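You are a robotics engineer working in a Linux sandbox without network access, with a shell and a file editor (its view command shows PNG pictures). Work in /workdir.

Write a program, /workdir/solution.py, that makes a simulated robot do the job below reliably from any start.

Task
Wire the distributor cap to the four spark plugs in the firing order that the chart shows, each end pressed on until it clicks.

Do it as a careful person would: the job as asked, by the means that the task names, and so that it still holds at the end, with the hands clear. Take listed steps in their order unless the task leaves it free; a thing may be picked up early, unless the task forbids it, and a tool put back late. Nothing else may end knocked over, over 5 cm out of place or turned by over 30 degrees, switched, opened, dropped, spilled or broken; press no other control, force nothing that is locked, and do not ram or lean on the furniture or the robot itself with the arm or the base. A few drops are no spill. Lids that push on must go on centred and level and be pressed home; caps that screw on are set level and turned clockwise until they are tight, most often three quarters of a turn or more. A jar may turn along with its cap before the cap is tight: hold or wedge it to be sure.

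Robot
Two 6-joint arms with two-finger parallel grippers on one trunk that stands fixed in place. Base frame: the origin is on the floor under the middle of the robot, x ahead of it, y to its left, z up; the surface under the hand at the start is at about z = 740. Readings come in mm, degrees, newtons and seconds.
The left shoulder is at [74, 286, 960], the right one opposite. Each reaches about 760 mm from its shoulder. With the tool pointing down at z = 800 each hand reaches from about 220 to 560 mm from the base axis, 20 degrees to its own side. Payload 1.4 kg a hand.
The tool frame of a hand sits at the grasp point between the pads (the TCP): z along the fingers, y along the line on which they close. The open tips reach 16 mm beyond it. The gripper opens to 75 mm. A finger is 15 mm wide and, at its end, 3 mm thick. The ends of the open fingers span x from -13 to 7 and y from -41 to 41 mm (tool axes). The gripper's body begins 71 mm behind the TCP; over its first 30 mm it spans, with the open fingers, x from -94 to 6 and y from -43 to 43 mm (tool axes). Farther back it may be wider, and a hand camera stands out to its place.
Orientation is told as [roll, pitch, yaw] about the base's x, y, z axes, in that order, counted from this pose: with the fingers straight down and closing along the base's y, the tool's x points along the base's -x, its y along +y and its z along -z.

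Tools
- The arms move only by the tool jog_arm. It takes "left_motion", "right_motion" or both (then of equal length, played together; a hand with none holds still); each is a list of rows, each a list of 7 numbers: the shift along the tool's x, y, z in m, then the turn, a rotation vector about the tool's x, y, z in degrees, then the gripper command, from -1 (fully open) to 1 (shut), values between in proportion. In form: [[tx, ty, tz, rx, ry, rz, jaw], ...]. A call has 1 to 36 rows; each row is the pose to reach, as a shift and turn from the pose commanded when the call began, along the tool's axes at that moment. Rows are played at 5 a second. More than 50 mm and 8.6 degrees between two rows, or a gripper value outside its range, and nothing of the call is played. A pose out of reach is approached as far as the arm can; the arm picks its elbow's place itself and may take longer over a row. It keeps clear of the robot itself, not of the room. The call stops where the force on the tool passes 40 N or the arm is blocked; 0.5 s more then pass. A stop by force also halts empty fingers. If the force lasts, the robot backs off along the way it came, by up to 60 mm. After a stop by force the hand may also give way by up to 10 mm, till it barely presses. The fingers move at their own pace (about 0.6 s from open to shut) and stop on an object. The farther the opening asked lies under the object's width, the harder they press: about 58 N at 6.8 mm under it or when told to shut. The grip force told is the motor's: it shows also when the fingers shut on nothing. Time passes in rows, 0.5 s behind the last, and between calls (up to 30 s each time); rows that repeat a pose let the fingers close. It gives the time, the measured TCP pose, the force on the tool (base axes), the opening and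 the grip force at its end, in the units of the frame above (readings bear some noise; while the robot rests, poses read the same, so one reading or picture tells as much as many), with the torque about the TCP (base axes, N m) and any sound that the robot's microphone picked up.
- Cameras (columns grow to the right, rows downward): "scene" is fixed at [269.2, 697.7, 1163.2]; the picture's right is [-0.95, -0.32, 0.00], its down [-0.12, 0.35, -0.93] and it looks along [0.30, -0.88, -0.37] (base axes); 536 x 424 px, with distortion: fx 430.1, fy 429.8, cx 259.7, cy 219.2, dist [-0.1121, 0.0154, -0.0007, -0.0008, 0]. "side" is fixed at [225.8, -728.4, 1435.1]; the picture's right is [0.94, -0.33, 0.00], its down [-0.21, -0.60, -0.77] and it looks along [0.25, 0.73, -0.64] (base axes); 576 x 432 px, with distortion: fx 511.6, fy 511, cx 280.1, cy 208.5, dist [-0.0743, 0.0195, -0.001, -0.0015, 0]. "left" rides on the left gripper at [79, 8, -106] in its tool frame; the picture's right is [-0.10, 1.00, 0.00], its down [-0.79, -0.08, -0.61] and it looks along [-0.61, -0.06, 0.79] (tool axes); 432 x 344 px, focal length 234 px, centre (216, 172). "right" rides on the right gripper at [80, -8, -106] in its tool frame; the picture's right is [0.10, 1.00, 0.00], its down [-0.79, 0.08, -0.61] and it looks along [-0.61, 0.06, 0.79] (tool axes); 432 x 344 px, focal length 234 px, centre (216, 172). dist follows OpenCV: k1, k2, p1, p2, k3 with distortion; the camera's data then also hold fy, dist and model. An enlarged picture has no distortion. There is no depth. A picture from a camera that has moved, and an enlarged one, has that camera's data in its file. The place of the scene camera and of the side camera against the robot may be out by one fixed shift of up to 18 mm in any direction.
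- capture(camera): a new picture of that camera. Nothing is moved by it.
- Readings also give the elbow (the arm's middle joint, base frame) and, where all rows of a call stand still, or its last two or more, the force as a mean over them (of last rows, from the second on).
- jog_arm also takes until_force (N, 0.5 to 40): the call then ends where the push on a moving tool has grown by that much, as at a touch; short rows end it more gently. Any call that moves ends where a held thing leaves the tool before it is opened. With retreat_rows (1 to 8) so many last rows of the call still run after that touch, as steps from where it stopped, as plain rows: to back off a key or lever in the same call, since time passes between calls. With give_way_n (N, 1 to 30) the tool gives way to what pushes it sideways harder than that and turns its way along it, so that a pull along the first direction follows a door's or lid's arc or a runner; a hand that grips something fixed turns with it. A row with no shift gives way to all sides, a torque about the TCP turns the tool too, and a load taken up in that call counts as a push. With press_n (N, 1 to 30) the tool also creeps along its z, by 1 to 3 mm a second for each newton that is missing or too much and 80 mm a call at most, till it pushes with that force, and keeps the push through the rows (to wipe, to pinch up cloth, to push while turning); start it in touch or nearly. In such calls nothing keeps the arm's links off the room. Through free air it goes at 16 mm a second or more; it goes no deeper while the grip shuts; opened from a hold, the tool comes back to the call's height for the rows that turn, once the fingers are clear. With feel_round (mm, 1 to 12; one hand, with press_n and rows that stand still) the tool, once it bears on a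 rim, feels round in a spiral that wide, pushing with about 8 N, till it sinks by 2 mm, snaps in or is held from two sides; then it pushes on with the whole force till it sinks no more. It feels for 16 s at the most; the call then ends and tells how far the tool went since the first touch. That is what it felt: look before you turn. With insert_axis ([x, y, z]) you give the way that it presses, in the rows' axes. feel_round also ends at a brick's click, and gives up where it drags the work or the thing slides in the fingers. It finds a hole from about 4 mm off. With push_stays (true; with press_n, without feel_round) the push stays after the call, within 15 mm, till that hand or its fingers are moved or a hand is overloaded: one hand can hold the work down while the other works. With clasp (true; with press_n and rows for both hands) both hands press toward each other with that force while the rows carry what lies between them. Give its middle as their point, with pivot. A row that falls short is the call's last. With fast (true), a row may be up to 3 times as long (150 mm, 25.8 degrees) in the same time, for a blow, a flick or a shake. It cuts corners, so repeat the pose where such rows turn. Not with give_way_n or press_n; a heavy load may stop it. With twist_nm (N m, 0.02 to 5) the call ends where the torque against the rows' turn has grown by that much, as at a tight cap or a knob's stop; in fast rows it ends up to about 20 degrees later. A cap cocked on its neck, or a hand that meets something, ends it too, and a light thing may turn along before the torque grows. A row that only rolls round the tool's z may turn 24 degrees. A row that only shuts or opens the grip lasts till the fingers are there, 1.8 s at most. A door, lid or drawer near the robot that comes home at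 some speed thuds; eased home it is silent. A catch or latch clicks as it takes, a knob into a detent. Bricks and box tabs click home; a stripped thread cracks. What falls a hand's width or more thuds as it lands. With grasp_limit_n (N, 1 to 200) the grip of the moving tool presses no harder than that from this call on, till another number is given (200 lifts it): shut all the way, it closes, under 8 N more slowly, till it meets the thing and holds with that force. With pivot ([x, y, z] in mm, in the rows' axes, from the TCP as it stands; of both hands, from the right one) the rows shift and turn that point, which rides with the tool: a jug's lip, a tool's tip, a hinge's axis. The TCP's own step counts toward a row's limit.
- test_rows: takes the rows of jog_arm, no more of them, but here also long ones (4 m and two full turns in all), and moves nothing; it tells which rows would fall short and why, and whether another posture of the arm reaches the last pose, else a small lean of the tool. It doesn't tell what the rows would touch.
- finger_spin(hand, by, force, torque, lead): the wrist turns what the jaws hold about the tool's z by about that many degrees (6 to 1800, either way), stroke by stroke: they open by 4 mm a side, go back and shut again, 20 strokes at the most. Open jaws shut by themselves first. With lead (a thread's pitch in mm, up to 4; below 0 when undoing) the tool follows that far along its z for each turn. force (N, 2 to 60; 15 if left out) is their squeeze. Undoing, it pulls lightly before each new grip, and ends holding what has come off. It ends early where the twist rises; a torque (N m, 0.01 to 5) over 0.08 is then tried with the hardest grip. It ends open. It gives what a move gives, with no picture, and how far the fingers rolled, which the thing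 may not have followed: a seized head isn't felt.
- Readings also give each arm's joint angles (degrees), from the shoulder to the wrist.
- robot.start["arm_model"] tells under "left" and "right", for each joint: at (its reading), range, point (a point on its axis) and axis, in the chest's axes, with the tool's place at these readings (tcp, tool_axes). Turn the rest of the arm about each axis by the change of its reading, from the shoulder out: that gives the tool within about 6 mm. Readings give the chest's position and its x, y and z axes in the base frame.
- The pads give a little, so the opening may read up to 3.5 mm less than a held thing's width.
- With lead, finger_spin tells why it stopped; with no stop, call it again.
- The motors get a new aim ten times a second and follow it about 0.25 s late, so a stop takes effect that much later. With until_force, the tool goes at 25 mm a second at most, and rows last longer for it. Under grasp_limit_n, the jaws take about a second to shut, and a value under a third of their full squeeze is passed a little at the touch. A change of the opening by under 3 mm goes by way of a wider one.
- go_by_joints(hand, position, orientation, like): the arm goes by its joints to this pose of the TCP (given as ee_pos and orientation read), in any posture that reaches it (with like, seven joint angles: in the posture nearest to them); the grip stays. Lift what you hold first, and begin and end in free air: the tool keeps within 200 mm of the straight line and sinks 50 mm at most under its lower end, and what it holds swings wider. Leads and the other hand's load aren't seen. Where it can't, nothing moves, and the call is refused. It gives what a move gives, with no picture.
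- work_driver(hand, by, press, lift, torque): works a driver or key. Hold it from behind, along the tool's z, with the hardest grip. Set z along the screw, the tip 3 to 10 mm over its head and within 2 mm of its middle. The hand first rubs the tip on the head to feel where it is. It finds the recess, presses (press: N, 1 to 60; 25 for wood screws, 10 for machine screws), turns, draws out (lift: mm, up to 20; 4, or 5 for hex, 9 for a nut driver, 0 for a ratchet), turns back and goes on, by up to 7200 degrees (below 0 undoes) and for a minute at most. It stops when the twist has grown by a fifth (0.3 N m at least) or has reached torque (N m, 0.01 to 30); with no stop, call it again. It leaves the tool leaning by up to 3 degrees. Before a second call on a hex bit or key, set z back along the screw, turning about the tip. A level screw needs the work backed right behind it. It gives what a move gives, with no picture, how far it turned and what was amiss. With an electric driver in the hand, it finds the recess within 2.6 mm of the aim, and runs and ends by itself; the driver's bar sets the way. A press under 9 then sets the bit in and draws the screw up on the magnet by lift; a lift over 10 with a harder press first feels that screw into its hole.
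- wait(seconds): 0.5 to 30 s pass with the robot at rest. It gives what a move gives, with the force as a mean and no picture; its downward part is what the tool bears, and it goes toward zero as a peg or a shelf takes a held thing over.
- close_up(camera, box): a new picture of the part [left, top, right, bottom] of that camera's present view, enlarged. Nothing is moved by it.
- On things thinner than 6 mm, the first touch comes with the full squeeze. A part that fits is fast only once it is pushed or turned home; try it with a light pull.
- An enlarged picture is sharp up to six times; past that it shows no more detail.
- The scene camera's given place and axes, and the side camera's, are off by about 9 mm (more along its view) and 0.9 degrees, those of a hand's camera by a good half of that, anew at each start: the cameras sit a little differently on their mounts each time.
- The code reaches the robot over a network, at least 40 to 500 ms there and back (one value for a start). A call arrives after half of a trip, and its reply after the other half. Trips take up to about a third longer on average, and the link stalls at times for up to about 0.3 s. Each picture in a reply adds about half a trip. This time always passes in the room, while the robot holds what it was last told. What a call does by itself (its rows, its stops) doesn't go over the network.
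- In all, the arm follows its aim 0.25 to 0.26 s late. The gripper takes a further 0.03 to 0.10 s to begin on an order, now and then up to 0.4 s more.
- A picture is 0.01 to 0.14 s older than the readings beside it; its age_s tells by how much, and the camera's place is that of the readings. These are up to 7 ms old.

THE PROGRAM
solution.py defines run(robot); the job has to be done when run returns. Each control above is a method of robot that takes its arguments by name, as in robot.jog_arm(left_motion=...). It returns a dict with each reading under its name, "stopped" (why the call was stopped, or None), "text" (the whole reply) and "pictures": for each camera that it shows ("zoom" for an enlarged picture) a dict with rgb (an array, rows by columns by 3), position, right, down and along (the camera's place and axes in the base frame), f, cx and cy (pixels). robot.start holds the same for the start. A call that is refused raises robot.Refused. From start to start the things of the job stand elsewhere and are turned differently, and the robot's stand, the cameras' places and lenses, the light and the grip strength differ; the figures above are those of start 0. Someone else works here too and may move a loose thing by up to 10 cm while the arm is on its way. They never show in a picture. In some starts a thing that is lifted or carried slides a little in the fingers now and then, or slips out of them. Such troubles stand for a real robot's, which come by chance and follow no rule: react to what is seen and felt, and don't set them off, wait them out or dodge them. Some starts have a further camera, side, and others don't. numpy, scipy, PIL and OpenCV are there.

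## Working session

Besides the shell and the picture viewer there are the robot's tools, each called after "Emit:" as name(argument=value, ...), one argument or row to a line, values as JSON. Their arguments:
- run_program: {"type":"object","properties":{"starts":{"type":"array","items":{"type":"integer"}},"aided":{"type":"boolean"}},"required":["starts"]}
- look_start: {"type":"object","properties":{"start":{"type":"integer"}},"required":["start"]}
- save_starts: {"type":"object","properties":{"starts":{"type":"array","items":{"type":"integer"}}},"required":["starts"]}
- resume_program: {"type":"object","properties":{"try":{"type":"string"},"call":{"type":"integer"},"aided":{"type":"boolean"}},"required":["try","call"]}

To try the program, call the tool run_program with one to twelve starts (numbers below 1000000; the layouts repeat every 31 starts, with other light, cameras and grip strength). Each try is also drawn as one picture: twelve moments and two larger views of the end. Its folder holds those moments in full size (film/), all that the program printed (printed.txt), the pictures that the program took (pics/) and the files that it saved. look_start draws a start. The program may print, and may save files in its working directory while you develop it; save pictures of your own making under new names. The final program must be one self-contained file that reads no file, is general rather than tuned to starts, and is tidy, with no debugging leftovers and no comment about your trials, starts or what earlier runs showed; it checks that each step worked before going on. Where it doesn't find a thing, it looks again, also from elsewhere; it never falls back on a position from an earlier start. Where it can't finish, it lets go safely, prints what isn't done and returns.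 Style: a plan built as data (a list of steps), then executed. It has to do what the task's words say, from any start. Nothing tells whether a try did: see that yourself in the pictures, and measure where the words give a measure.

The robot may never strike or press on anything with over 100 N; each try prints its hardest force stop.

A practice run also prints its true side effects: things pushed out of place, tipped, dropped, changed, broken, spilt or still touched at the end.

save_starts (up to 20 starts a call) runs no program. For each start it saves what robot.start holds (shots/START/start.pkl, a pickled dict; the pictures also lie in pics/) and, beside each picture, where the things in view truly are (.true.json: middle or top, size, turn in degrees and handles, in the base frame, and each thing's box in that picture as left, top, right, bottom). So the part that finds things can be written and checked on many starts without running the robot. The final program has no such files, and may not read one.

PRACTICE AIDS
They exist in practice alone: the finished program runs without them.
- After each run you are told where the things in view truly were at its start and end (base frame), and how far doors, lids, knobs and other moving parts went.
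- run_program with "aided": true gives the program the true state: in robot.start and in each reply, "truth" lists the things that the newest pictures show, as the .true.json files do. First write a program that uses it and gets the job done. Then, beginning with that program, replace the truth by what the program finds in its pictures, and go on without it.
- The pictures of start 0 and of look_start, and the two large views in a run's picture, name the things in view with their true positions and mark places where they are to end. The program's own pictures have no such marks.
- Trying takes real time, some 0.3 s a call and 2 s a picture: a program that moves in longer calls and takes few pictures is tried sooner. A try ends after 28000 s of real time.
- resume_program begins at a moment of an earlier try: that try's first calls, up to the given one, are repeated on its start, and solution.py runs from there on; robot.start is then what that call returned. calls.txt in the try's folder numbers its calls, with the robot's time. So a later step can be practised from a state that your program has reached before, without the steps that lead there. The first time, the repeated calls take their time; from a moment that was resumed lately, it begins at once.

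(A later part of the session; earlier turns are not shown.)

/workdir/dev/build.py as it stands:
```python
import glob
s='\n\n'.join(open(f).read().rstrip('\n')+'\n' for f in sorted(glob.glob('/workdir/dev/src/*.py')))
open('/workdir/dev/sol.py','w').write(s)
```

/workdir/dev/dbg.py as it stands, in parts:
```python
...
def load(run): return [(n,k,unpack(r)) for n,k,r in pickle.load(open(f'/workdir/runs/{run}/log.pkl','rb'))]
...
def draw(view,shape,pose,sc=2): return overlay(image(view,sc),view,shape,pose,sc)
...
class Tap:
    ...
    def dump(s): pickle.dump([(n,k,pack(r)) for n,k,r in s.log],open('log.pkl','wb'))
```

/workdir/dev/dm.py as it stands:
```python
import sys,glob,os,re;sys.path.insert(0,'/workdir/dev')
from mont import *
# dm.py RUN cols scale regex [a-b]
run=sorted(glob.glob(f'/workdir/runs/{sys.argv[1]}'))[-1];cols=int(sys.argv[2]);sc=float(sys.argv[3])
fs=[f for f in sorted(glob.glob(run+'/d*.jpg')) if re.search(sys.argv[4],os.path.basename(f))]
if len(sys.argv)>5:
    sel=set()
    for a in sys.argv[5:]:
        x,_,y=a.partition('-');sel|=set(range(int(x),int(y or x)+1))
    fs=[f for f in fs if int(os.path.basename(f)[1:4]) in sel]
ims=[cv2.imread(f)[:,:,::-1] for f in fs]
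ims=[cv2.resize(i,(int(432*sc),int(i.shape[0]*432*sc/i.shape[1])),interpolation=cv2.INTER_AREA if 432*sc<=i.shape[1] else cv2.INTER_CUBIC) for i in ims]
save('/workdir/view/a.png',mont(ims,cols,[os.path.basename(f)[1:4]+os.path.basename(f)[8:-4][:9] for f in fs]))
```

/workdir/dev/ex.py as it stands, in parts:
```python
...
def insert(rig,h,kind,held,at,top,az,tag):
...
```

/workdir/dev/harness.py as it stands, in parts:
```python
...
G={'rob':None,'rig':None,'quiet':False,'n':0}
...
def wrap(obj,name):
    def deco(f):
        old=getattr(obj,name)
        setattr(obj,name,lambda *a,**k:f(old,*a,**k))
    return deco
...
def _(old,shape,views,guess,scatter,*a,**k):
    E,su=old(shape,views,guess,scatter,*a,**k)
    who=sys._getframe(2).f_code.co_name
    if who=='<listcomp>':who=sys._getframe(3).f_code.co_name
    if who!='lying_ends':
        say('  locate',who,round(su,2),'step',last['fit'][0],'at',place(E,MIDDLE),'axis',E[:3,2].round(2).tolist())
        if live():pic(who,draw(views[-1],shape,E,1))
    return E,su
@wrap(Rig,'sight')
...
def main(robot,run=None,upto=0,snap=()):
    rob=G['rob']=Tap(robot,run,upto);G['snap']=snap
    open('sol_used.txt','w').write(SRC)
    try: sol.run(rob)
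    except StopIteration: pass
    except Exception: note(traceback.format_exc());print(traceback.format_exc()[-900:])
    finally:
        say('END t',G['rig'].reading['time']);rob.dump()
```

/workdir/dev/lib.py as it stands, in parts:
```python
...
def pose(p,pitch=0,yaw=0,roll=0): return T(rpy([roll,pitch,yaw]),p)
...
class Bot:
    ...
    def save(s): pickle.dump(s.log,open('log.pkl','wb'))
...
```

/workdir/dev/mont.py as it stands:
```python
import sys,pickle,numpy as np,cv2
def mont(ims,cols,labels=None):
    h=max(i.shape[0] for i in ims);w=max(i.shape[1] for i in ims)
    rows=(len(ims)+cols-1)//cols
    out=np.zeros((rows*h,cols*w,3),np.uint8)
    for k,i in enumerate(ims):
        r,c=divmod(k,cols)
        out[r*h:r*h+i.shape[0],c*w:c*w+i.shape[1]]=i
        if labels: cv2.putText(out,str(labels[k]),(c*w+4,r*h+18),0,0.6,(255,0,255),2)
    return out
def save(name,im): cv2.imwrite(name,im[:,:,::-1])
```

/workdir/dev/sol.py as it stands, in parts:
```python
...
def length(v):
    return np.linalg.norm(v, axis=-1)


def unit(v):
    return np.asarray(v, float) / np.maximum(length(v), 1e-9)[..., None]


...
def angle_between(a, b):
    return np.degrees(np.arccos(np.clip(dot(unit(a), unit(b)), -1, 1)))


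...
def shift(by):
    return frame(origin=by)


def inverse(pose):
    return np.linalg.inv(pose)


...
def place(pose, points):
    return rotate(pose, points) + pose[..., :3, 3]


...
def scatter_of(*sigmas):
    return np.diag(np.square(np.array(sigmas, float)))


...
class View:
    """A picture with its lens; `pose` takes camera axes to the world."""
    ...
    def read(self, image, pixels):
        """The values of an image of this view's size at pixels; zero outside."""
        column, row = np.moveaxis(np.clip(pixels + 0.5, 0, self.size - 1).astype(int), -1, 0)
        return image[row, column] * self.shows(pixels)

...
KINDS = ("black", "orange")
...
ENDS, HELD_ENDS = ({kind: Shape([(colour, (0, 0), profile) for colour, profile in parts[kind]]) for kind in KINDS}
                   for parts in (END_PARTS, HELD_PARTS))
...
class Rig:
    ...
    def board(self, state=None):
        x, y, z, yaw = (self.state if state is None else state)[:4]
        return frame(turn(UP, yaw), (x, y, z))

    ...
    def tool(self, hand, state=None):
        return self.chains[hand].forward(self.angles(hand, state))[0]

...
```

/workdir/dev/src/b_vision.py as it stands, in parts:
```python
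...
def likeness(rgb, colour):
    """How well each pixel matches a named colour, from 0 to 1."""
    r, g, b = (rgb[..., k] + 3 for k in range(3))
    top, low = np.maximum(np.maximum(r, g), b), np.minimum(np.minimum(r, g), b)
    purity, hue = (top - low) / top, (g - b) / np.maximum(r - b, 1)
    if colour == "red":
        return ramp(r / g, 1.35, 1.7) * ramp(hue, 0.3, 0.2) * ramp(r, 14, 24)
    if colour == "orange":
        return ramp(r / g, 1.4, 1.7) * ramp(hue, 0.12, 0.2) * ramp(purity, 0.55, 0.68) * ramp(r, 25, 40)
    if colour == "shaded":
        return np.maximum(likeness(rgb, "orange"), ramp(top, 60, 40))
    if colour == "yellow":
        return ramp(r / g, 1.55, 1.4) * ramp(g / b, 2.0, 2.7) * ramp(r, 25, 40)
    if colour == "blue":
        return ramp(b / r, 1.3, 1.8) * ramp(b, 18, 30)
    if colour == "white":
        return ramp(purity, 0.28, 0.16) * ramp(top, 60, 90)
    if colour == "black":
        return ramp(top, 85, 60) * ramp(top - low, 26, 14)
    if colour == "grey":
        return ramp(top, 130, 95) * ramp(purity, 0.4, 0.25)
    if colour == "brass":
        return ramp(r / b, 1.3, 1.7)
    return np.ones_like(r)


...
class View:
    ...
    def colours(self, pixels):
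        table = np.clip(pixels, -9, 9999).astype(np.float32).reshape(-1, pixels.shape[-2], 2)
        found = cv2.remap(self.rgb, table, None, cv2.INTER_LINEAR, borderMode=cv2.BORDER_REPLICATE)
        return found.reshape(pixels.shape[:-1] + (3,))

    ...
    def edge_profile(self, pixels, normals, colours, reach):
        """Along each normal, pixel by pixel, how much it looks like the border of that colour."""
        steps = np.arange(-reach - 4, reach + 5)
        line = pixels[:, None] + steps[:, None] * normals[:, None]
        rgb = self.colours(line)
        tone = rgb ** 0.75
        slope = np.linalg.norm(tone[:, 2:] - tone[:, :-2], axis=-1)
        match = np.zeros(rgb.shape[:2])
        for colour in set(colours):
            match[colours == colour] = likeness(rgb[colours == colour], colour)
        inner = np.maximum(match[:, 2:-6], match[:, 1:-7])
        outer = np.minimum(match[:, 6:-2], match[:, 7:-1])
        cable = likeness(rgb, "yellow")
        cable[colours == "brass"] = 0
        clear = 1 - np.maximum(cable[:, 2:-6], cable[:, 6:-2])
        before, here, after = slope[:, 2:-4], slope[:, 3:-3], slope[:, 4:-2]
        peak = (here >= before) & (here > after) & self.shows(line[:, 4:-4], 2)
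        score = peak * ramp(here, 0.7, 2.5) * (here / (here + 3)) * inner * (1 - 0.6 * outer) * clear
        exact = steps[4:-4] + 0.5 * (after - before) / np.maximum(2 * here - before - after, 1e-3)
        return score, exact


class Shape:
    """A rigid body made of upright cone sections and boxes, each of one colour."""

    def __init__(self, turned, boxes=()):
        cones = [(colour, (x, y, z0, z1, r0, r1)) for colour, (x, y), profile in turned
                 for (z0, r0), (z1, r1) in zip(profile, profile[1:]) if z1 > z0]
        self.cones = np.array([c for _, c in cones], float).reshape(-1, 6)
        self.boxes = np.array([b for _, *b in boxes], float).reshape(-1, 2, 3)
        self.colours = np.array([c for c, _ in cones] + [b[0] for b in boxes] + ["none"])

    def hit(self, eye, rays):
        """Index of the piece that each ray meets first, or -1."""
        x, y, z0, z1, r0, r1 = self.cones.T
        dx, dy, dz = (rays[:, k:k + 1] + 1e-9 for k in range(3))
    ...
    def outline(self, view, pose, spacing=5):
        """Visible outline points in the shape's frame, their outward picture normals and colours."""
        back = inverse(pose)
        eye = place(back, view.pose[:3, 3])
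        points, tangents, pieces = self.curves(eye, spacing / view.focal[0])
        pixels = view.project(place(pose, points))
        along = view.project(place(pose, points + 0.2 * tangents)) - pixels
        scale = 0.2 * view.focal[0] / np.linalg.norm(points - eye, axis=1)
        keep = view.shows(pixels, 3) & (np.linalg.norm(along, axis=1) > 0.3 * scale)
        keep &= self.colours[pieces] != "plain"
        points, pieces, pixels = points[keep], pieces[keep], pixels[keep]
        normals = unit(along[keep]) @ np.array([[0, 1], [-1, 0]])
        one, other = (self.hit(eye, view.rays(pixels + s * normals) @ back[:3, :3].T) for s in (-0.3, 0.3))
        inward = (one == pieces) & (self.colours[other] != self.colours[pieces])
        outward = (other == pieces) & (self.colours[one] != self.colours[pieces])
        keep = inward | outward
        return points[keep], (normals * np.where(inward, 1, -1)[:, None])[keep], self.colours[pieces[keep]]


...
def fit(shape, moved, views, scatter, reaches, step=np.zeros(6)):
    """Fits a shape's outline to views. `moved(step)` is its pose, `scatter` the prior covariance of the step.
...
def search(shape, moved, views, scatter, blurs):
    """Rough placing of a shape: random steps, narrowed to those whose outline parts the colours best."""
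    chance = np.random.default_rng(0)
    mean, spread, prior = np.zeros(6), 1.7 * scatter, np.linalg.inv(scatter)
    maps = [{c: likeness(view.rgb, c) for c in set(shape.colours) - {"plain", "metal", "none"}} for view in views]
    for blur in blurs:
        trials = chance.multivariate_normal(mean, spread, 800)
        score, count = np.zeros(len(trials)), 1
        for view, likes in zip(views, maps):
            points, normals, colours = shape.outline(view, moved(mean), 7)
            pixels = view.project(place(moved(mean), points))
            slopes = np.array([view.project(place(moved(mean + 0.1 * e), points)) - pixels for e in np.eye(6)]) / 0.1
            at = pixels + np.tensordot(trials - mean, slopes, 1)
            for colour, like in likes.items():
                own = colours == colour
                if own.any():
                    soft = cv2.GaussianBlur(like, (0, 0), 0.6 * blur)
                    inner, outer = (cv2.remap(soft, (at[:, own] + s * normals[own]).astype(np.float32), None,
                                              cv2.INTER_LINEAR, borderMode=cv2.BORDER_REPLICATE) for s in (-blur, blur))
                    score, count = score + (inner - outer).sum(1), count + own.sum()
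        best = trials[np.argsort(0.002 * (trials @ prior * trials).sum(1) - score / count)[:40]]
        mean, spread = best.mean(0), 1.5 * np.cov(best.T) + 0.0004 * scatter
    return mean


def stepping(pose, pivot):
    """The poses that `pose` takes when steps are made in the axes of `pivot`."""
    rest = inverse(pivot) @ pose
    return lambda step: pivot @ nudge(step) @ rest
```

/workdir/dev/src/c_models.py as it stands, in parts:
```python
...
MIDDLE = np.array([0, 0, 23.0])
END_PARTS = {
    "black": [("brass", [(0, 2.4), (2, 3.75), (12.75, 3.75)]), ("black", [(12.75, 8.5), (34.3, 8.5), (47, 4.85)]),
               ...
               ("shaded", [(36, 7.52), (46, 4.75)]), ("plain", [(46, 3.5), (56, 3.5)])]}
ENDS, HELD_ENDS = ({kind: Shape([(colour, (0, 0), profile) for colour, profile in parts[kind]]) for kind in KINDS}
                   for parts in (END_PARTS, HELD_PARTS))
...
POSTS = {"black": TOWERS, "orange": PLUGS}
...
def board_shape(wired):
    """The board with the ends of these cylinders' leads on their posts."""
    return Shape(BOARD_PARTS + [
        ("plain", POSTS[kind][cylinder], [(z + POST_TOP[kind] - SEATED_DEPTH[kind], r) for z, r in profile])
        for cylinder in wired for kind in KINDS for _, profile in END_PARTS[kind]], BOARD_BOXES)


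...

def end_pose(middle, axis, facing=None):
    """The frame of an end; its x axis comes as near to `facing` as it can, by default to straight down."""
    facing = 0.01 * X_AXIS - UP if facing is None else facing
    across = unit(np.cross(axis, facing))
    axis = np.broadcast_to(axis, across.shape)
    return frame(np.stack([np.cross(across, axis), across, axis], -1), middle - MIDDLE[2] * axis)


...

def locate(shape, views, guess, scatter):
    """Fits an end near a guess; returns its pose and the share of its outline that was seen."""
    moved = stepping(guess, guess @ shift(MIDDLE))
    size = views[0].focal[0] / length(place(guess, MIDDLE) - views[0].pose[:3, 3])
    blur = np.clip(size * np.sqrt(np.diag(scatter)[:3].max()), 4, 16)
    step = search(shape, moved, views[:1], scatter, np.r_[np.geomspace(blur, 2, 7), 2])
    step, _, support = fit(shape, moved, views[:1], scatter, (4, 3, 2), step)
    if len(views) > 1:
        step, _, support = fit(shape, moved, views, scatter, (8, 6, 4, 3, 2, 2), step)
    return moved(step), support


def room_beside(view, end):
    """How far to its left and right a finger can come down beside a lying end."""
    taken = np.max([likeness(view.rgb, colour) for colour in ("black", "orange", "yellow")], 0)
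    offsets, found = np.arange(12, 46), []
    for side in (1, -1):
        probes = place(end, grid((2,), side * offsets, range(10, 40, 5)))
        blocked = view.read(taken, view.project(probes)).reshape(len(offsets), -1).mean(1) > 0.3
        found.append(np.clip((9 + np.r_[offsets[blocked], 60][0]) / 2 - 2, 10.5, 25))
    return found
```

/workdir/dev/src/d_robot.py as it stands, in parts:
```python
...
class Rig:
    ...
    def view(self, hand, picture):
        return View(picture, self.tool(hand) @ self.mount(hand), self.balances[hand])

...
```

View /workdir/view/a.png

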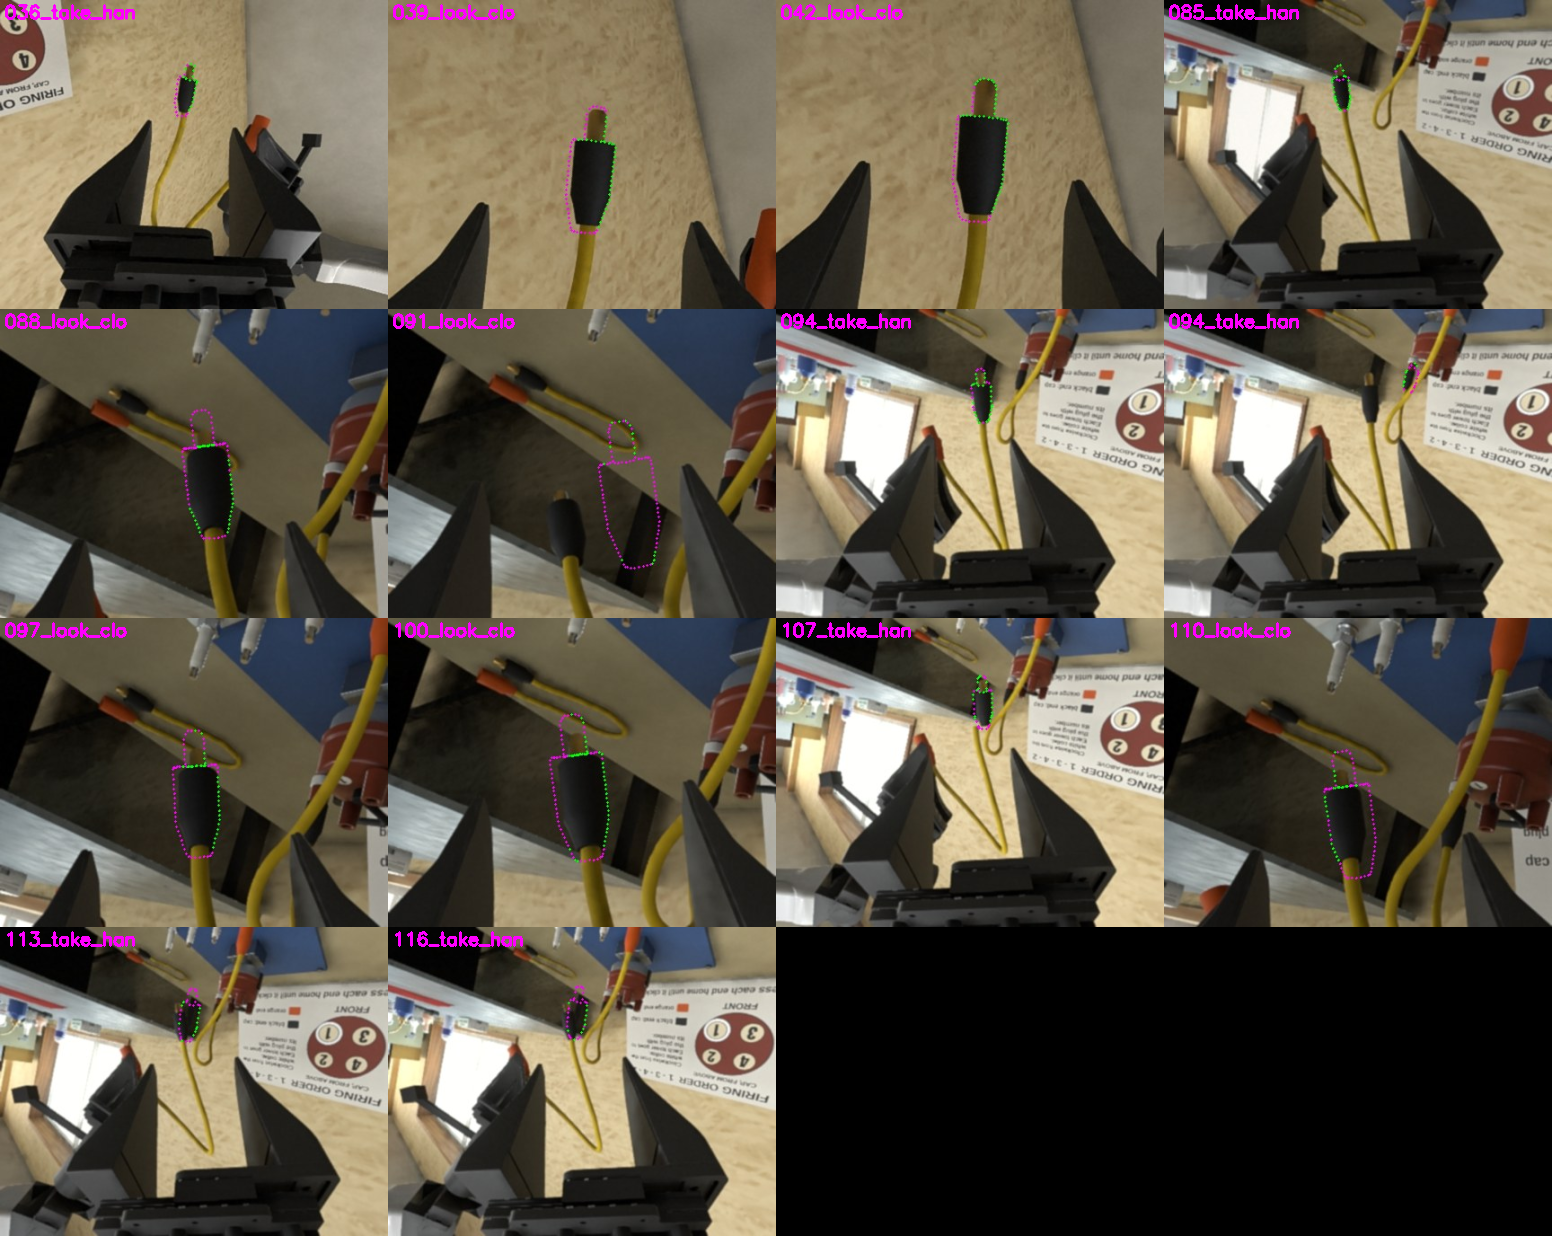

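```bash
cd /workdir; export OMP_NUM_THREADS=1; python3 - <<'E'
s=open('/workdir/dev/harness.py').read()
s=s.replace('''    if who!='lying_ends':
''','''    if who!='lying_ends':
        rig=G['rig'];kind=next(k for k in KINDS if shape in(ENDS[k],HELD_ENDS[k]))
        CASES.append(dict(who=who,kind=kind,views=[(v.call,v.hand,v.pose.copy(),rig.balances[v.hand]) for v in views],guess=guess,found=E,support=su,tool=rig.tool(views[0].hand),board=rig.board()))
''')
s=s.replace('''last={}
''','''last={};CASES=[]
@wrap(Rig,'view')
def _(old,rig,hand,picture):
    v=old(rig,hand,picture);v.call=n();v.hand=hand;return v
''')
s=s.replace("rob.dump()","rob.dump();pickle.dump(CASES,open('cases.pkl','wb'))")
open('/workdir/dev/harness.py','w').write(s)
E
cat >> dev/dbg.py <<'E'
def cases(run):
    L=load(run)
    for c in pickle.load(open(f'/workdir/runs/{run}/cases.pkl','rb')):
        c['calls']=[v[0] for v in c['views']];c['hand']=c['views'][0][1];c['truth']=L[c['calls'][0]][2].get('truth',[]);c['run']=run
        c['views']=[View(list(L[k][2]['pictures'].values())[0],p,b) for k,h,p,b in c['views']]
        yield c
E
for r in 016_start0 016_start21; do mkdir -p /tmp/rp; (cd /tmp/rp; python3 -c "
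import sys;sys.path.insert(0,'/workdir/dev')
import harness
harness.main(None,'$r',9999)" >/dev/null; cp cases.pkl /workdir/runs/$r/); done
python3 - <<'E'
import sys;sys.path.insert(0,'/workdir/dev')
from dbg import *
L=load('016_start0')
for k in list(range(35,44))+list(range(84,92)):
    n,kw,r=L[k];print(k,n,r.get('time'),[(t['name'][:3],t['centre'],t['yaw'],t['tilt']) for t in r.get('truth',[]) if 'end' in t['name'] and t['centre'][2]>900])
E
grep -v "ends \|minimise" runs/016_start21/notes.txt | cut -c1-190 | sed -n '11,60p'
```

```text
35 jog_arm 42.8 [('bla', [410.0, 137.0, 965.0], -175.0, 20), ('ora', [353.0, 177.0, 1028.0], -161.0, 38)]
36 capture None [('bla', [409.0, 137.0, 966.0], -175.0, 20), ('ora', [353.0, 177.0, 1028.0], -161.0, 38)]
37 jog_arm 45.2 [('bla', [406.0, 140.0, 967.0], -173.0, 22), ('ora', [353.0, 177.0, 1028.0], -161.0, 38)]
38 capture None [('bla', [406.0, 140.0, 967.0], -173.0, 22), ('ora', [353.0, 177.0, 1028.0], -161.0, 38)]
39 close_up None [('bla', [406.0, 140.0, 967.0], -173.0, 22), ('ora', [353.0, 177.0, 1028.0], -161.0, 38)]
40 jog_arm 46.6 [('bla', [406.0, 140.0, 967.0], -173.0, 22), ('ora', [353.0, 177.0, 1028.0], -161.0, 38)]
41 capture None [('bla', [406.0, 140.0, 967.0], -173.0, 22), ('ora', [353.0, 177.0, 1028.0], -161.0, 38)]
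42 close_up None [('bla', [406.0, 140.0, 967.0], -173.0, 22), ('ora', [353.0, 177.0, 1028.0], -161.0, 38)]
43 jog_arm 48.6 [('bla', [405.0, 141.0, 968.0], -173.0, 22), ('ora', [353.0, 177.0, 1028.0], -161.0, 38)]
84 jog_arm 104.6 [('bla', [338.0, -16.0, 961.0], -43.0, 25), ('ora', [351.0, -77.0, 1024.0], -29.0, 40)]
85 capture None [('bla', [339.0, -16.0, 961.0], -43.0, 25), ('ora', [351.0, -77.0, 1024.0], -29.0, 40)]
86 jog_arm 107.6 [('bla', [349.0, -19.0, 960.0], -41.0, 23), ('ora', [352.0, -77.0, 1024.0], -29.0, 40)]
87 capture None [('bla', [350.0, -19.0, 960.0], -41.0, 23), ('ora', [352.0, -77.0, 1024.0], -29.0, 40)]
88 close_up None [('bla', [351.0, -20.0, 961.0], -40.0, 23), ('ora', [352.0, -77.0, 1024.0], -29.0, 40)]
89 jog_arm 109.1 [('bla', [397.0, -81.0, 961.0], -28.0, 39), ('ora', [355.0, -82.0, 1024.0], -30.0, 40)]
90 capture None [('bla', [396.0, -80.0, 961.0], -29.0, 39), ('ora', [355.0, -82.0, 1024.0], -30.0, 40)]
91 close_up None [('bla', [394.0, -80.0, 961.0], -29.0, 39), ('ora', [355.0, -82.0, 1024.0], -30.0, 40)]
[19] == pick_up (1,) t 26.1
[22]   chose left orange [-262.7  201.9    8.7] heading -18 cost 0.0
[24]   room [22.5 25. ]
[27]   locate look_closely 0.95 step [ 1.   0.6 -0.3 -0.7 -0.   0. ] at [244.2  37.2 746.3] axis [0.96, -0.3, -0.0]
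[29]   shut left orange middle in tool [-3.   1.4  7.2]
[30]   width 16.5
[32] == share (1,) t 43.4
[34]   locate take_hanging_end 0.27 step [-1.6 -1.   0.2  2.  -1.4  0. ] at [341.4  42.1 961.8] axis [-0.06, -0.5, 0.86]
[34] TROUBLE share (1,) the hanging black end was not seen
[34] == recover () t 48.0
[35] == pick_up (1,) t 50.0
[35] == share (1,) t 50.0
[37]   locate take_hanging_end 0.88 step [ 0.5  0.6  4.4 -1.1 -0.1 -0. ] at [377.7  80.3 973.7] axis [-0.0, -0.53, 0.85]
[40]   locate look_closely 0.85 step [ 8.  -8.8  1.2 -2.2 -0.3 -0. ] at [368.7  73.1 970.5] axis [0.03, -0.52, 0.85]
[43]   locate look_closely 0.89 step [ 0.9 -3.3 -0.9 -3.5 -4.4 -0. ] at [365.4  72.8 969.4] axis [0.09, -0.45, 0.89]
[44]   shut right black middle in tool [-0.9 -0.1 -0.9]
[45]   width 15.1
[45] == carry (1,) t 60.8
[47] == enter (1, 'black') t 67.2
[50]   sight right Shape True 0.7 [ 0.8 -1.1 -0.   0.  -0.1  0.3]
[50]   locate line_up 0.55 step [-1.1  0.2  2.9  0.1  7.6 -0. ] at [ 486.1 -186.4  912.8] axis [0.04, 0.12, 0.99]
[50]   held [-3.   0.2 -3.1] slant 71 tip [-4.6 -0.8 18.8] true ([478.0, -191.0, 913.0], 7)
[53]   sight right Shape True 0.74 [ 0.4  1.2 -0.3  0.3 -0.2  0.1]
[53]   locate line_up 0.52 step [-0.3  0.  -0.1 -0.   0.2  0. ] at [ 487.  -183.3  898.6] axis [-0.0, 0.0, 1.0]
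[53]   held [-2.8  0.2 -3.4] slant 72 tip [0.9 0.3 4. ] true ([479.0, -189.0, 899.0], 0)
[54]   tip [ 1.8  0.3 -4.4]
[54] == enter (1, 'orange') t 76.4
[57]   sight left Shape True 0.49 [-0.2 -2.3 -1.5 -0.2  0.6  0.1]
[57]   locate line_up 0.4 step [ 0.3 -0.   1.   0.4 -1.   0. ] at [373.4 -85.1 859.7] axis [-0.02, 0.01, 1.0]
[57]   held [-4.1 -0.   7. ] slant 61 tip [ 1.7 -1.5 16.8] true ([368.0, -90.0, 861.0], 1)
[60]   sight left Shape True 0.5 [ 0.3 -0.5 -0.8  0.   0.3 -0.2]
[60]   locate line_up 0.33 step [-2.8  0.3 -3.5 -0.1 -3.7 -0. ] at [369.5 -81.6 844.8] axis [-0.07, 0.02, 1.0]
[60]   held [0.3 0.3 6.3] slant 57 tip [-2.1  0.2  1.6] true ([366.0, -87.0, 849.0], 2)
[61]   tip [ -3.9   1.2 -12.3]
[61] == press (1, 'black') t 84.2
[61]   tip [ 2.4  1.  -4.7]
[62]   !! None | heard snap | w 16.5 15.4
[62] == press (1, 'orange') t 87.1
[62]   tip [ -3.9   1.3 -12.4]
[63] TROUBLE press (1, 'orange') jog_arm was refused: row 1 steps farther than a row can; nothing moved
[63] == recover () t 89.8
[63] == pick_up (1,) t 89.8
[63] == share (1,) t 89.8
[63] == carry (1,) t 89.8
[63] == enter (1, 'black') t 89.8
[63] == enter (1, 'orange') t 89.8
[63] == press (1, 'black') t 89.8
[63] == press (1, 'orange') t 89.8
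[63]   tip [ -1.1   0.4 -20.4]
[63] TROUBLE press (1, 'orange') jog_arm was refused: row 1 steps farther than a row can; nothing moved
```

```bash
cd /workdir; export OMP_NUM_THREADS=1; python3 - <<'E'
import sys;sys.path.insert(0,'/workdir/dev')
from dbg import *
L=load('016_start21')
for k in (61,62,63):
    n,kw,r=L[k];print(k,n,r.get('stopped'));
    for a,b in kw.items():print(a,(np.array(b)*([1000]*3+[1]*4)).round(1)[[0,1,3,-1]])
L=load('016_start0')
ims=[list(L[k][2]['pictures'].values())[0]['rgb'] for k in (85,87,90)]
import glob
for f in sorted(glob.glob('runs/016_start0/d*after*.jpg'))[2:5]:ims.append(cv2.imread(f)[:344,60:492,::-1]);print(f)
save('view/a.png',mont(ims,3))
E
grep minimise runs/016_start0/notes.txt; cat runs/016_start21/calls.txt | tail -22 | cut -c1-200 | head -12; ls runs/016_start0/film
```

```text
61 jog_arm None
left_motion [[-3.5 -0.1  2.8  0.1  3.9 -0.6  1. ]
 [-2.6 -0.1  3.2  0.1  3.9 -0.6  1. ]
 [ 2.9  1.   4.   0.   4.5 -0.3  1. ]
 [34.1  9.   4.5 -0.7  8.8  2.   1. ]]
62 jog_arm None
right_motion [[ 22.1   3.9   4.4   0.4   2.5   2.8   1. ]
 [ 39.1   9.    4.2   0.7   5.    5.6   1. ]
 [ 72.2  21.4   2.1   1.   10.3  10.9   1. ]
 [-16.   -4.4   2.8  -0.4  -3.   -3.5   1. ]]
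63 jog_arm None
left_motion [[ 37.4   8.6   4.9  -0.8   3.9   2.    1. ]
 [ 60.7  16.4   3.1  -1.6   7.9   3.9   1. ]
 [105.7  33.8  -4.6  -3.2  15.9   7.6   1. ]
 [-16.1  -6.8   3.5   1.   -4.9  -2.5   1. ]]
runs/016_start0/d046_013_after_carry.jpg
runs/016_start0/d069_024_after_let_go.jpg
runs/016_start0/d083_026_after_pick_up.jpg
[34]   minimise [-196.  245.  281.   39.  -70.   53.] cost 0.53 -> 0.05 0.3s
[36]   minimise [-196.  245.  281.   39.  -70.   52.] cost 0.05 -> 0.05 0.2s
[83]   minimise [-193.   -4.  281.   37.   63.  -40.] cost 0.17 -> 0.06 0.3s
[83]   minimise [ 3. -8.  7.  7. -1.  2.  1. -5.  4.  3.  1.  1.] cost 12.45 -> 0.07 0.6s
[85]   minimise [-193.   -4.  280.   37.   62.  -41.] cost 0.17 -> 0.06 0.2s
[92]   minimise [-193.  -10.  279.   38.   60.  -40.] cost 0.16 -> 0.06 0.3s
[94]   minimise [-192.   -9.  280.   38.   57.  -42.] cost 0.51 -> 0.07 0.2s
[105]   minimise [-193.   -8.  279.   38.   52.  -38.] cost 0.17 -> 0.06 0.3s
[107]   minimise [-191.   -9.  280.   38.   50.  -41.] cost 1.03 -> 0.08 0.2s
[111]   minimise [-193.  -14.  281.   38.   44.  -36.] cost 0.17 -> 0.07 0.3s
[114]   minimise [-193.  -14.  281.   38.   44.  -36.] cost 0.17 -> 0.07 0.3s
55 72.5 s jog_arm
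56 72.8 s capture
57 73.1 s close_up
58 76.4 s jog_arm
59 77.7 s jog_arm
60 78.0 s capture
61 78.4 s close_up
62 80.3 s jog_arm
63 80.5 s capture
64 80.9 s close_up
65 84.2 s jog_arm
66 87.1 s jog_arm
00_0s.png
01_7s.png
02_19s.png
03_30s.png
04_43s.png
05_55s.png
06_72s.png
07_86s.png
08_97s.png
09_110s.png
10_124s.png
11_135s.png
```

View /workdir/view/a.png

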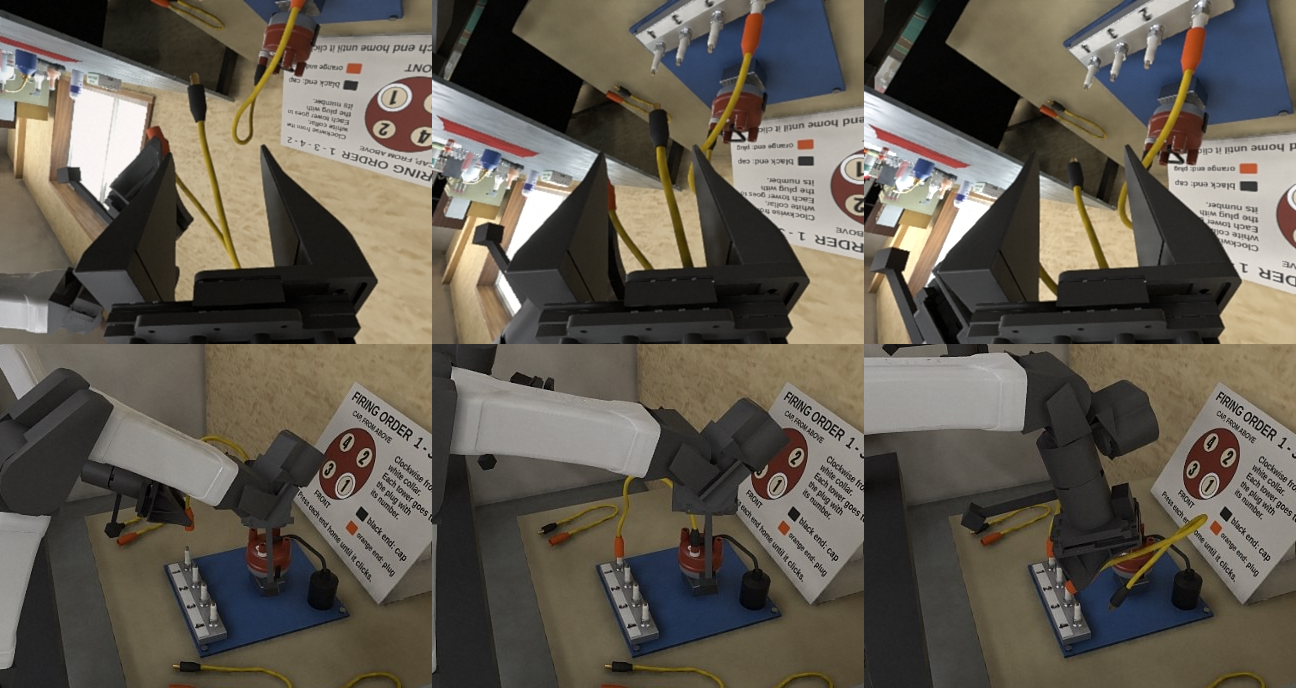

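```bash
cd /workdir; python3 dev/dm.py 016_start0 3 1.1 'line_up' 49-63; cp view/a.png view/b.png; python3 dev/dm.py 016_start21 3 1.1 'line_up' 53-63; python3 -c "
import cv2,numpy as np
cv2.imwrite('view/a.png',np.vstack([cv2.imread('view/b.png'),cv2.imread('view/a.png')]))"
```

```text
(no output)
```

View /workdir/view/a.png

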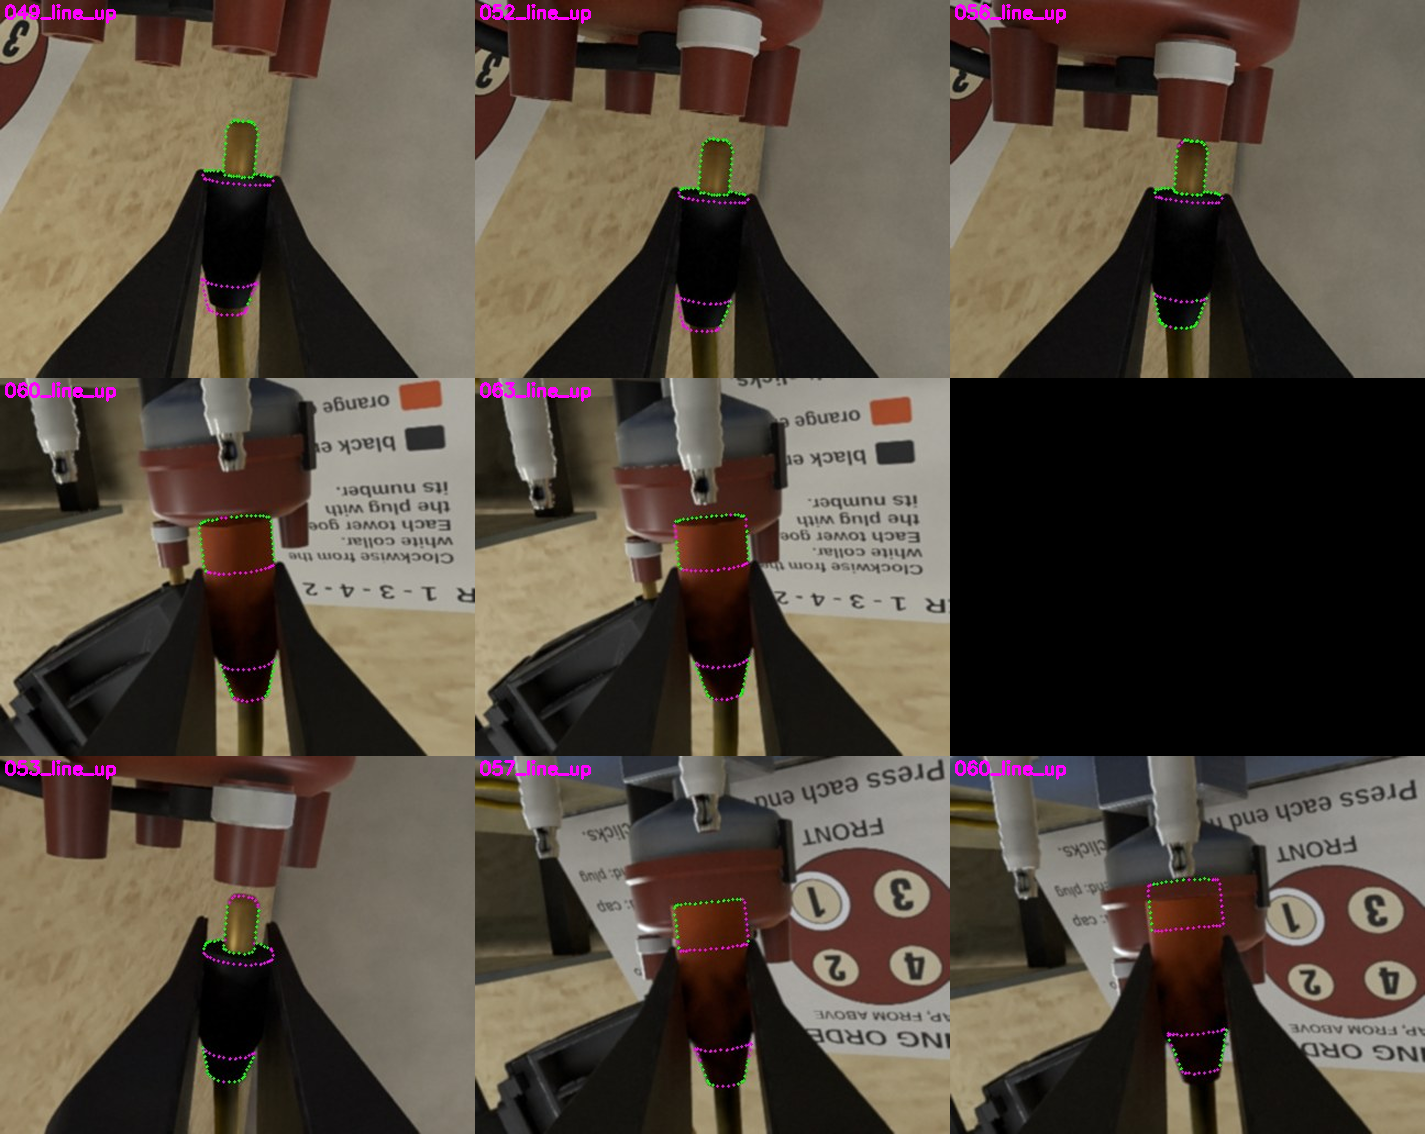

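```bash
cd /workdir; export OMP_NUM_THREADS=1; python3 - <<'E'
def sub(f,a,b,n=1):
    s=open(f).read();assert s.count(a)>=1,(f,a);open(f,'w').write(s.replace(a,b))
B='/workdir/dev/src/b_vision.py';C='/workdir/dev/src/c_models.py';D='/workdir/dev/src/d_robot.py';F='/workdir/dev/src/f_job.py'
sub(B,'''    """A rigid body made of upright cone sections and boxes, each of one colour."""
''','''    """A rigid body made of upright cone sections and boxes, each of one colour.

    A piece whose colour begins with a dash hides what is behind it, but its own outline is not used.
    """
''')
sub(B,'''        self.colours = np.array([c for c, _ in cones] + [b[0] for b in boxes] + ["none"])
''','''        names = [c for c, _ in cones] + [b[0] for b in boxes] + ["-none"]
        self.colours = np.array([name.lstrip("-") for name in names])
        self.outlined = self.colours == names
''')
sub(B,'''keep &= self.colours[pieces] != "plain"''','''keep &= self.outlined[pieces]''')
sub(B,'''        keep = inward | outward
        return points[keep], (normals * np.where(inward, 1, -1)[:, None])[keep], self.colours[pieces[keep]]
''','''        on_cable = self.colours[np.where(inward, other, one)] == "yellow"
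        normals[inward == on_cable] *= -1
        keep = inward | outward
        return points[keep], normals[keep], np.where(on_cable, "yellow", self.colours[pieces])[keep]
''')
sub(B,'''cable[colours == "brass"] = 0''','''cable[(colours == "brass") | (colours == "yellow")] = 0''')
sub(B,'''set(shape.colours) - {"plain", "metal", "none"}''','''set(shape.colours) - {"other", "metal", "none"}''')
s=open(C).read()
a=s.index('END_PARTS = {');b=s.index('ENDS, HELD_ENDS')
s=s[:a]+'''PIN = ("brass", [(0, 2.4), (2, 3.75), (12.75, 3.75)])
CABLE = [("yellow", [(46, 3.5), (53, 3.5)]), ("-yellow", [(53, 3.5), (62, 3.5)])]
END_PARTS = {"black": [PIN, ("black", [(12.75, 8.35), (34.3, 8.35), (47, 4.85)]), *CABLE],
             "orange": [("orange", [(0, 8.8), (31.4, 8.8), (46, 4.75)]), *CABLE]}
# Between the fingers an end's flanks are hidden, and its top lies in their shadow.
HELD_PARTS = {
    "black": [PIN, ("black", [(12.75, 8.35), (13.5, 8.35)]), ("-black", [(13.5, 8.35), (34.3, 8.35), (39, 7.05)]),
              ("black", [(39, 7.05), (47, 4.85)]), *CABLE],
    "orange": [("orange", [(0, 8.8), (11, 8.8)]), ("-orange", [(11, 8.8), (31.4, 8.8), (36, 7.52)]),
               ("orange shade", [(36, 7.52), (46, 4.75)]), *CABLE]}
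'''+s[b:]
s=s.replace('("plain", POSTS','("-other", POSTS').replace('"plain"','"-other"')
a=s.index('def locate(');b=s.index('def room_beside')
s=s[:a]+'''def doubt_of(end, view, across, depth, tilt):
    """The covariance of an end's pose, in its own axes, with more doubt along the line of sight."""
    sight = np.r_[unit(place(inverse(end), view.pose[:3, 3]) - MIDDLE), 0, 0, 0]
    return scatter_of(across, across, across, tilt, tilt, 0.01) + depth ** 2 * np.outer(sight, sight)


def locate(shape, views, guess, doubt):
    """Fits an end near a guess; returns its pose, the doubt that is left and the share of its outline that was seen."""
    moved = stepping(guess, guess @ shift(MIDDLE))
    size = views[0].focal[0] / length(place(guess, MIDDLE) - views[0].pose[:3, 3])
    blur = np.clip(size * np.sqrt(np.linalg.eigvalsh(doubt[:3, :3])[1]), 4, 16)
    step = search(shape, moved, views[:1], doubt, np.r_[np.geomspace(blur, 2, 7), 2])
    step, left, support = fit(shape, moved, views[:1], doubt, (4, 3, 2), step)
    if len(views) > 1:
        step, left, support = fit(shape, moved, views, doubt, (8, 6, 4, 3, 2, 2), step)
    return Found(moved(step), left, support)


'''+s[b:]
s=s.replace('''def end_pose(''','''Found = namedtuple("Found", "end doubt support")


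def end_pose(''')
open(C,'w').write(s)
sub(B,'colour == "shaded"','colour == "orange shade"')
sub(B,'''        self.colours = np.array([name.lstrip("-") for name in names])
        self.outlined = self.colours == names
''','''        self.colours = np.array([name.lstrip("-") for name in names])
        self.outlined = self.colours == names
        self.paints = np.array([colour.split()[0] for colour in self.colours])
''')
sub(B,'''(self.colours[other] != self.colours[pieces])''','''(self.paints[other] != self.paints[pieces])''')
sub(B,'''(self.colours[one] != self.colours[pieces])''','''(self.paints[one] != self.paints[pieces])''')
E
python3 dev/build.py
cat > dev/t17.py <<'E'
import sys;sys.path.insert(0,'/workdir/dev')
from dbg import *
ims=[]
def tru(c):
    p=place(c['found'],MIDDLE);T=[t for t in c['truth'] if t['name'].startswith(c['kind'])];t=min(T,key=lambda t:length(p-t['centre']))
    a=np.radians(t['yaw']+90);s=np.radians(t['tilt']);return np.array(t['centre']),np.array([np.cos(a)*np.sin(s),np.sin(a)*np.sin(s),np.cos(s)])
for run in sys.argv[2:]:
  for c in cases(run):
    if c['who'] not in sys.argv[1]:continue
    V=c['views'];g=c['guess'];t=time.time()
    if c['who']=='line_up': f=locate(HELD_ENDS[c['kind']],V,g,doubt_of(g,V[0],2.5,5,5));sh=HELD_ENDS
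    else: f=locate(ENDS[c['kind']],V,g,doubt_of(g,V[0],5,30,10));sh=ENDS
    p,ax=tru(c);r=unit(p-V[0].pose[:3,3]);d=place(f.end,MIDDLE)-p
    print(run[-4:],c['calls'],c['who'][:6],c['kind'][0],round(c['support'],2),'->',round(f.support,2),'err',d,'depth',round(d@r,1),'old',round((place(c['found'],MIDDLE)-p)@r,1),'axis',round(angle_between(ax,f.end[:3,2])),'old',round(angle_between(ax,c['found'][:3,2])),np.sqrt(np.diag(f.doubt))[:5],round(time.time()-t,1))
    ims.append(draw(V[-1],sh[c['kind']],f.end,1))
save('/workdir/view/a.png',mont([i[:,80:-80] for i in ims[:24]],6))
E
python3 dev/t17.py take_hanging_end,look_closely,line_up 016_start0 016_start21
```

```text
art0 [27, 28] look_c o 0.96 -> 0.99 err [-6.9 -4.1 -3.7] depth 1.5 old 2.1 axis 1 old 1 [0.5 0.1 0.2 0.2 2. ] 0.1
art0 [36] take_h b 0.5 -> 0.9 err [ 3.9 -2.9 -7. ] depth -1.2 old -24.3 axis 14 old 15 [0.3 4.3 0.8 6.  1.2] 0.0
art0 [38, 39] look_c b 0.48 -> 0.98 err [ 4.  -5.  -5.4] depth -2.1 old -21.0 axis 15 old 16 [0.1 1.1 0.1 1.7 0.3] 0.1
art0 [41, 42] look_c b 0.58 -> 0.99 err [ 1.4 -3.3 -5.8] depth -2.4 old -12.6 axis 15 old 12 [0.1 0.7 0.1 1.3 0.2] 0.1
art0 [49] line_u b 0.51 -> 0.86 err [-1.1 -1.7 -3.9] depth -2.6 old -7.9 axis 4 old 3 [0.8 0.1 0.1 0.2 1.2] 0.1
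art0 [52] line_u b 0.56 -> 0.86 err [-1.4 -1.9 -3.7] depth -2.9 old -6.6 axis 2 old 1 [0.7 0.1 0.1 0.2 1.2] 0.1
art0 [56] line_u b 0.69 -> 0.8 err [-1.4 -1.2 -4.1] depth -2.3 old -2.8 axis 0 old 0 [0.6 0.1 0.1 0.2 1. ] 0.1
art0 [60] line_u o 0.57 -> 0.73 err [-3.9 -0.1 -2.4] depth -3.9 old -4.6 axis 1 old 2 [0.8 0.1 0.2 0.2 1.8] 0.1
art0 [63] line_u o 0.59 -> 0.76 err [-3.1 -0.3 -2.2] depth -3.1 old -3.7 axis 2 old 3 [0.9 0.1 0.2 0.3 1.9] 0.1
art0 [77, 78] look_c o 0.95 -> 0.98 err [-2.7  3.2 -1. ] depth 0.7 old 0.8 axis 1 old 1 [0.7 0.1 0.1 0.2 1.6] 0.1
art0 [85] take_h b 0.81 -> 0.74 err [-1.4 -3.5 -3.6] depth 1.7 old -2.6 axis 24 old 26 [4.2 5.6 2.1 5.8 5. ] 0.0
art0 [87, 88] look_c b 0.43 -> 0.55 err [-4.8  0.3 -3.7] depth -1.8 old -6.0 axis 23 old 28 [2.2 2.3 0.6 4.  3.8] 0.1
art0 [90, 91] look_c b 0.12 -> 0.1 err [-56.1  59.6  -2. ] depth -78.9 old -81.4 axis 38 old 35 [1.6 2.  0.3 2.3 1.9] 0.1
art0 [94] take_h b 0.69 -> 0.87 err [-1.1 -0.6 -4.3] depth -0.1 old -16.1 axis 21 old 21 [4.3 2.8 1.5 3.8 5.3] 0.0
art0 [94] take_h b 0.38 -> 0.3 err [-72.   45.9  15.6] depth -86.8 old -90.4 axis 27 old 28 [21.   3.8 17.2  3.1  8.1] 0.0
art0 [96, 97] look_c b 0.41 -> 0.52 err [-5.8  5.4 -4.1] depth -6.3 old -16.4 axis 22 old 23 [1.7 1.4 0.2 1.4 1.7] 0.1
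art0 [99, 100] look_c b 0.46 -> 0.55 err [-8.3  4.4 -3.3] depth -7.5 old -21.9 axis 17 old 19 [1.2 0.9 0.2 1.2 1.5] 0.1
art0 [107] take_h b 0.54 -> 0.62 err [-6.  17.8 -7.6] depth -15.3 old -31.8 axis 20 old 17 [4.5 4.4 1.7 5.4 5.5] 0.0
art0 [109, 110] look_c b 0.34 -> 0.29 err [-29.7  35.3   1.8] depth -44.8 old -46.3 axis 21 old 18 [1.1 1.4 0.2 3.2 2.7] 0.1
art0 [113] take_h b 0.34 -> 0.37 err [-49.4  56.7   2.1] depth -74.4 old -68.8 axis 25 old 23 [6.4 2.5 1.8 3.9 9.3] 0.0
art0 [116] take_h b 0.27 -> 0.45 err [-60.9  66.3   0.5] depth -88.9 old -69.7 axis 25 old 21 [4.6 1.7 1.1 3.4 7.8] 0.0
rt21 [26, 27] look_c o 0.95 -> 0.97 err [ 0.5  2.2 -2.8] depth 2.5 old 2.4 axis 3 old 1 [0.8 0.1 0.2 0.2 1.6] 0.1
rt21 [34] take_h b 0.27 -> 0.8 err [4.7 1.6 4.3] depth 5.2 old -32.2 axis 8 old 10 [5.4 4.9 1.8 5.5 6.2] 0.0
rt21 [37] take_h b 0.88 -> 0.86 err [13.7  7.1  7.3] depth 15.7 old 21.6 axis 8 old 10 [5.7 5.  1.9 5.  5.3] 0.0
rt21 [39, 40] look_c b 0.85 -> 0.92 err [6.5 1.4 4.3] depth 6.6 old 10.2 axis 7 old 10 [0.7 0.5 0.1 1.3 1.8] 0.1
rt21 [42, 43] look_c b 0.89 -> 0.95 err [4.1 1.9 4. ] depth 5.5 old 7.7 axis 10 old 7 [0.6 0.4 0.1 0.6 0.8] 0.1
rt21 [50] line_u b 0.55 -> 0.73 err [ 8.6  6.1 -0.6] depth 7.7 old 6.3 axis 8 old 14 [0.8 0.1 0.1 0.3 1.8] 0.1
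rt21 [53] line_u b 0.52 -> 0.64 err [ 8.   5.4 -0.5] depth 6.6 old 6.9 axis 1 old 0 [0.9 0.1 0.3 0.2 1. ] 0.1
rt21 [57] line_u o 0.4 -> 0.67 err [ 8.2  3.2 -1.2] depth 5.1 old 1.8 axis 3 old 2 [1.3 0.2 0.2 0.4 2.3] 0.0
rt21 [60] line_u o 0.33 -> 0.44 err [ 1.8  6.4 -4.3] depth -2.4 old -0.5 axis 4 old 6 [1.7 0.2 0.3 0.7 3.7] 0.0
```

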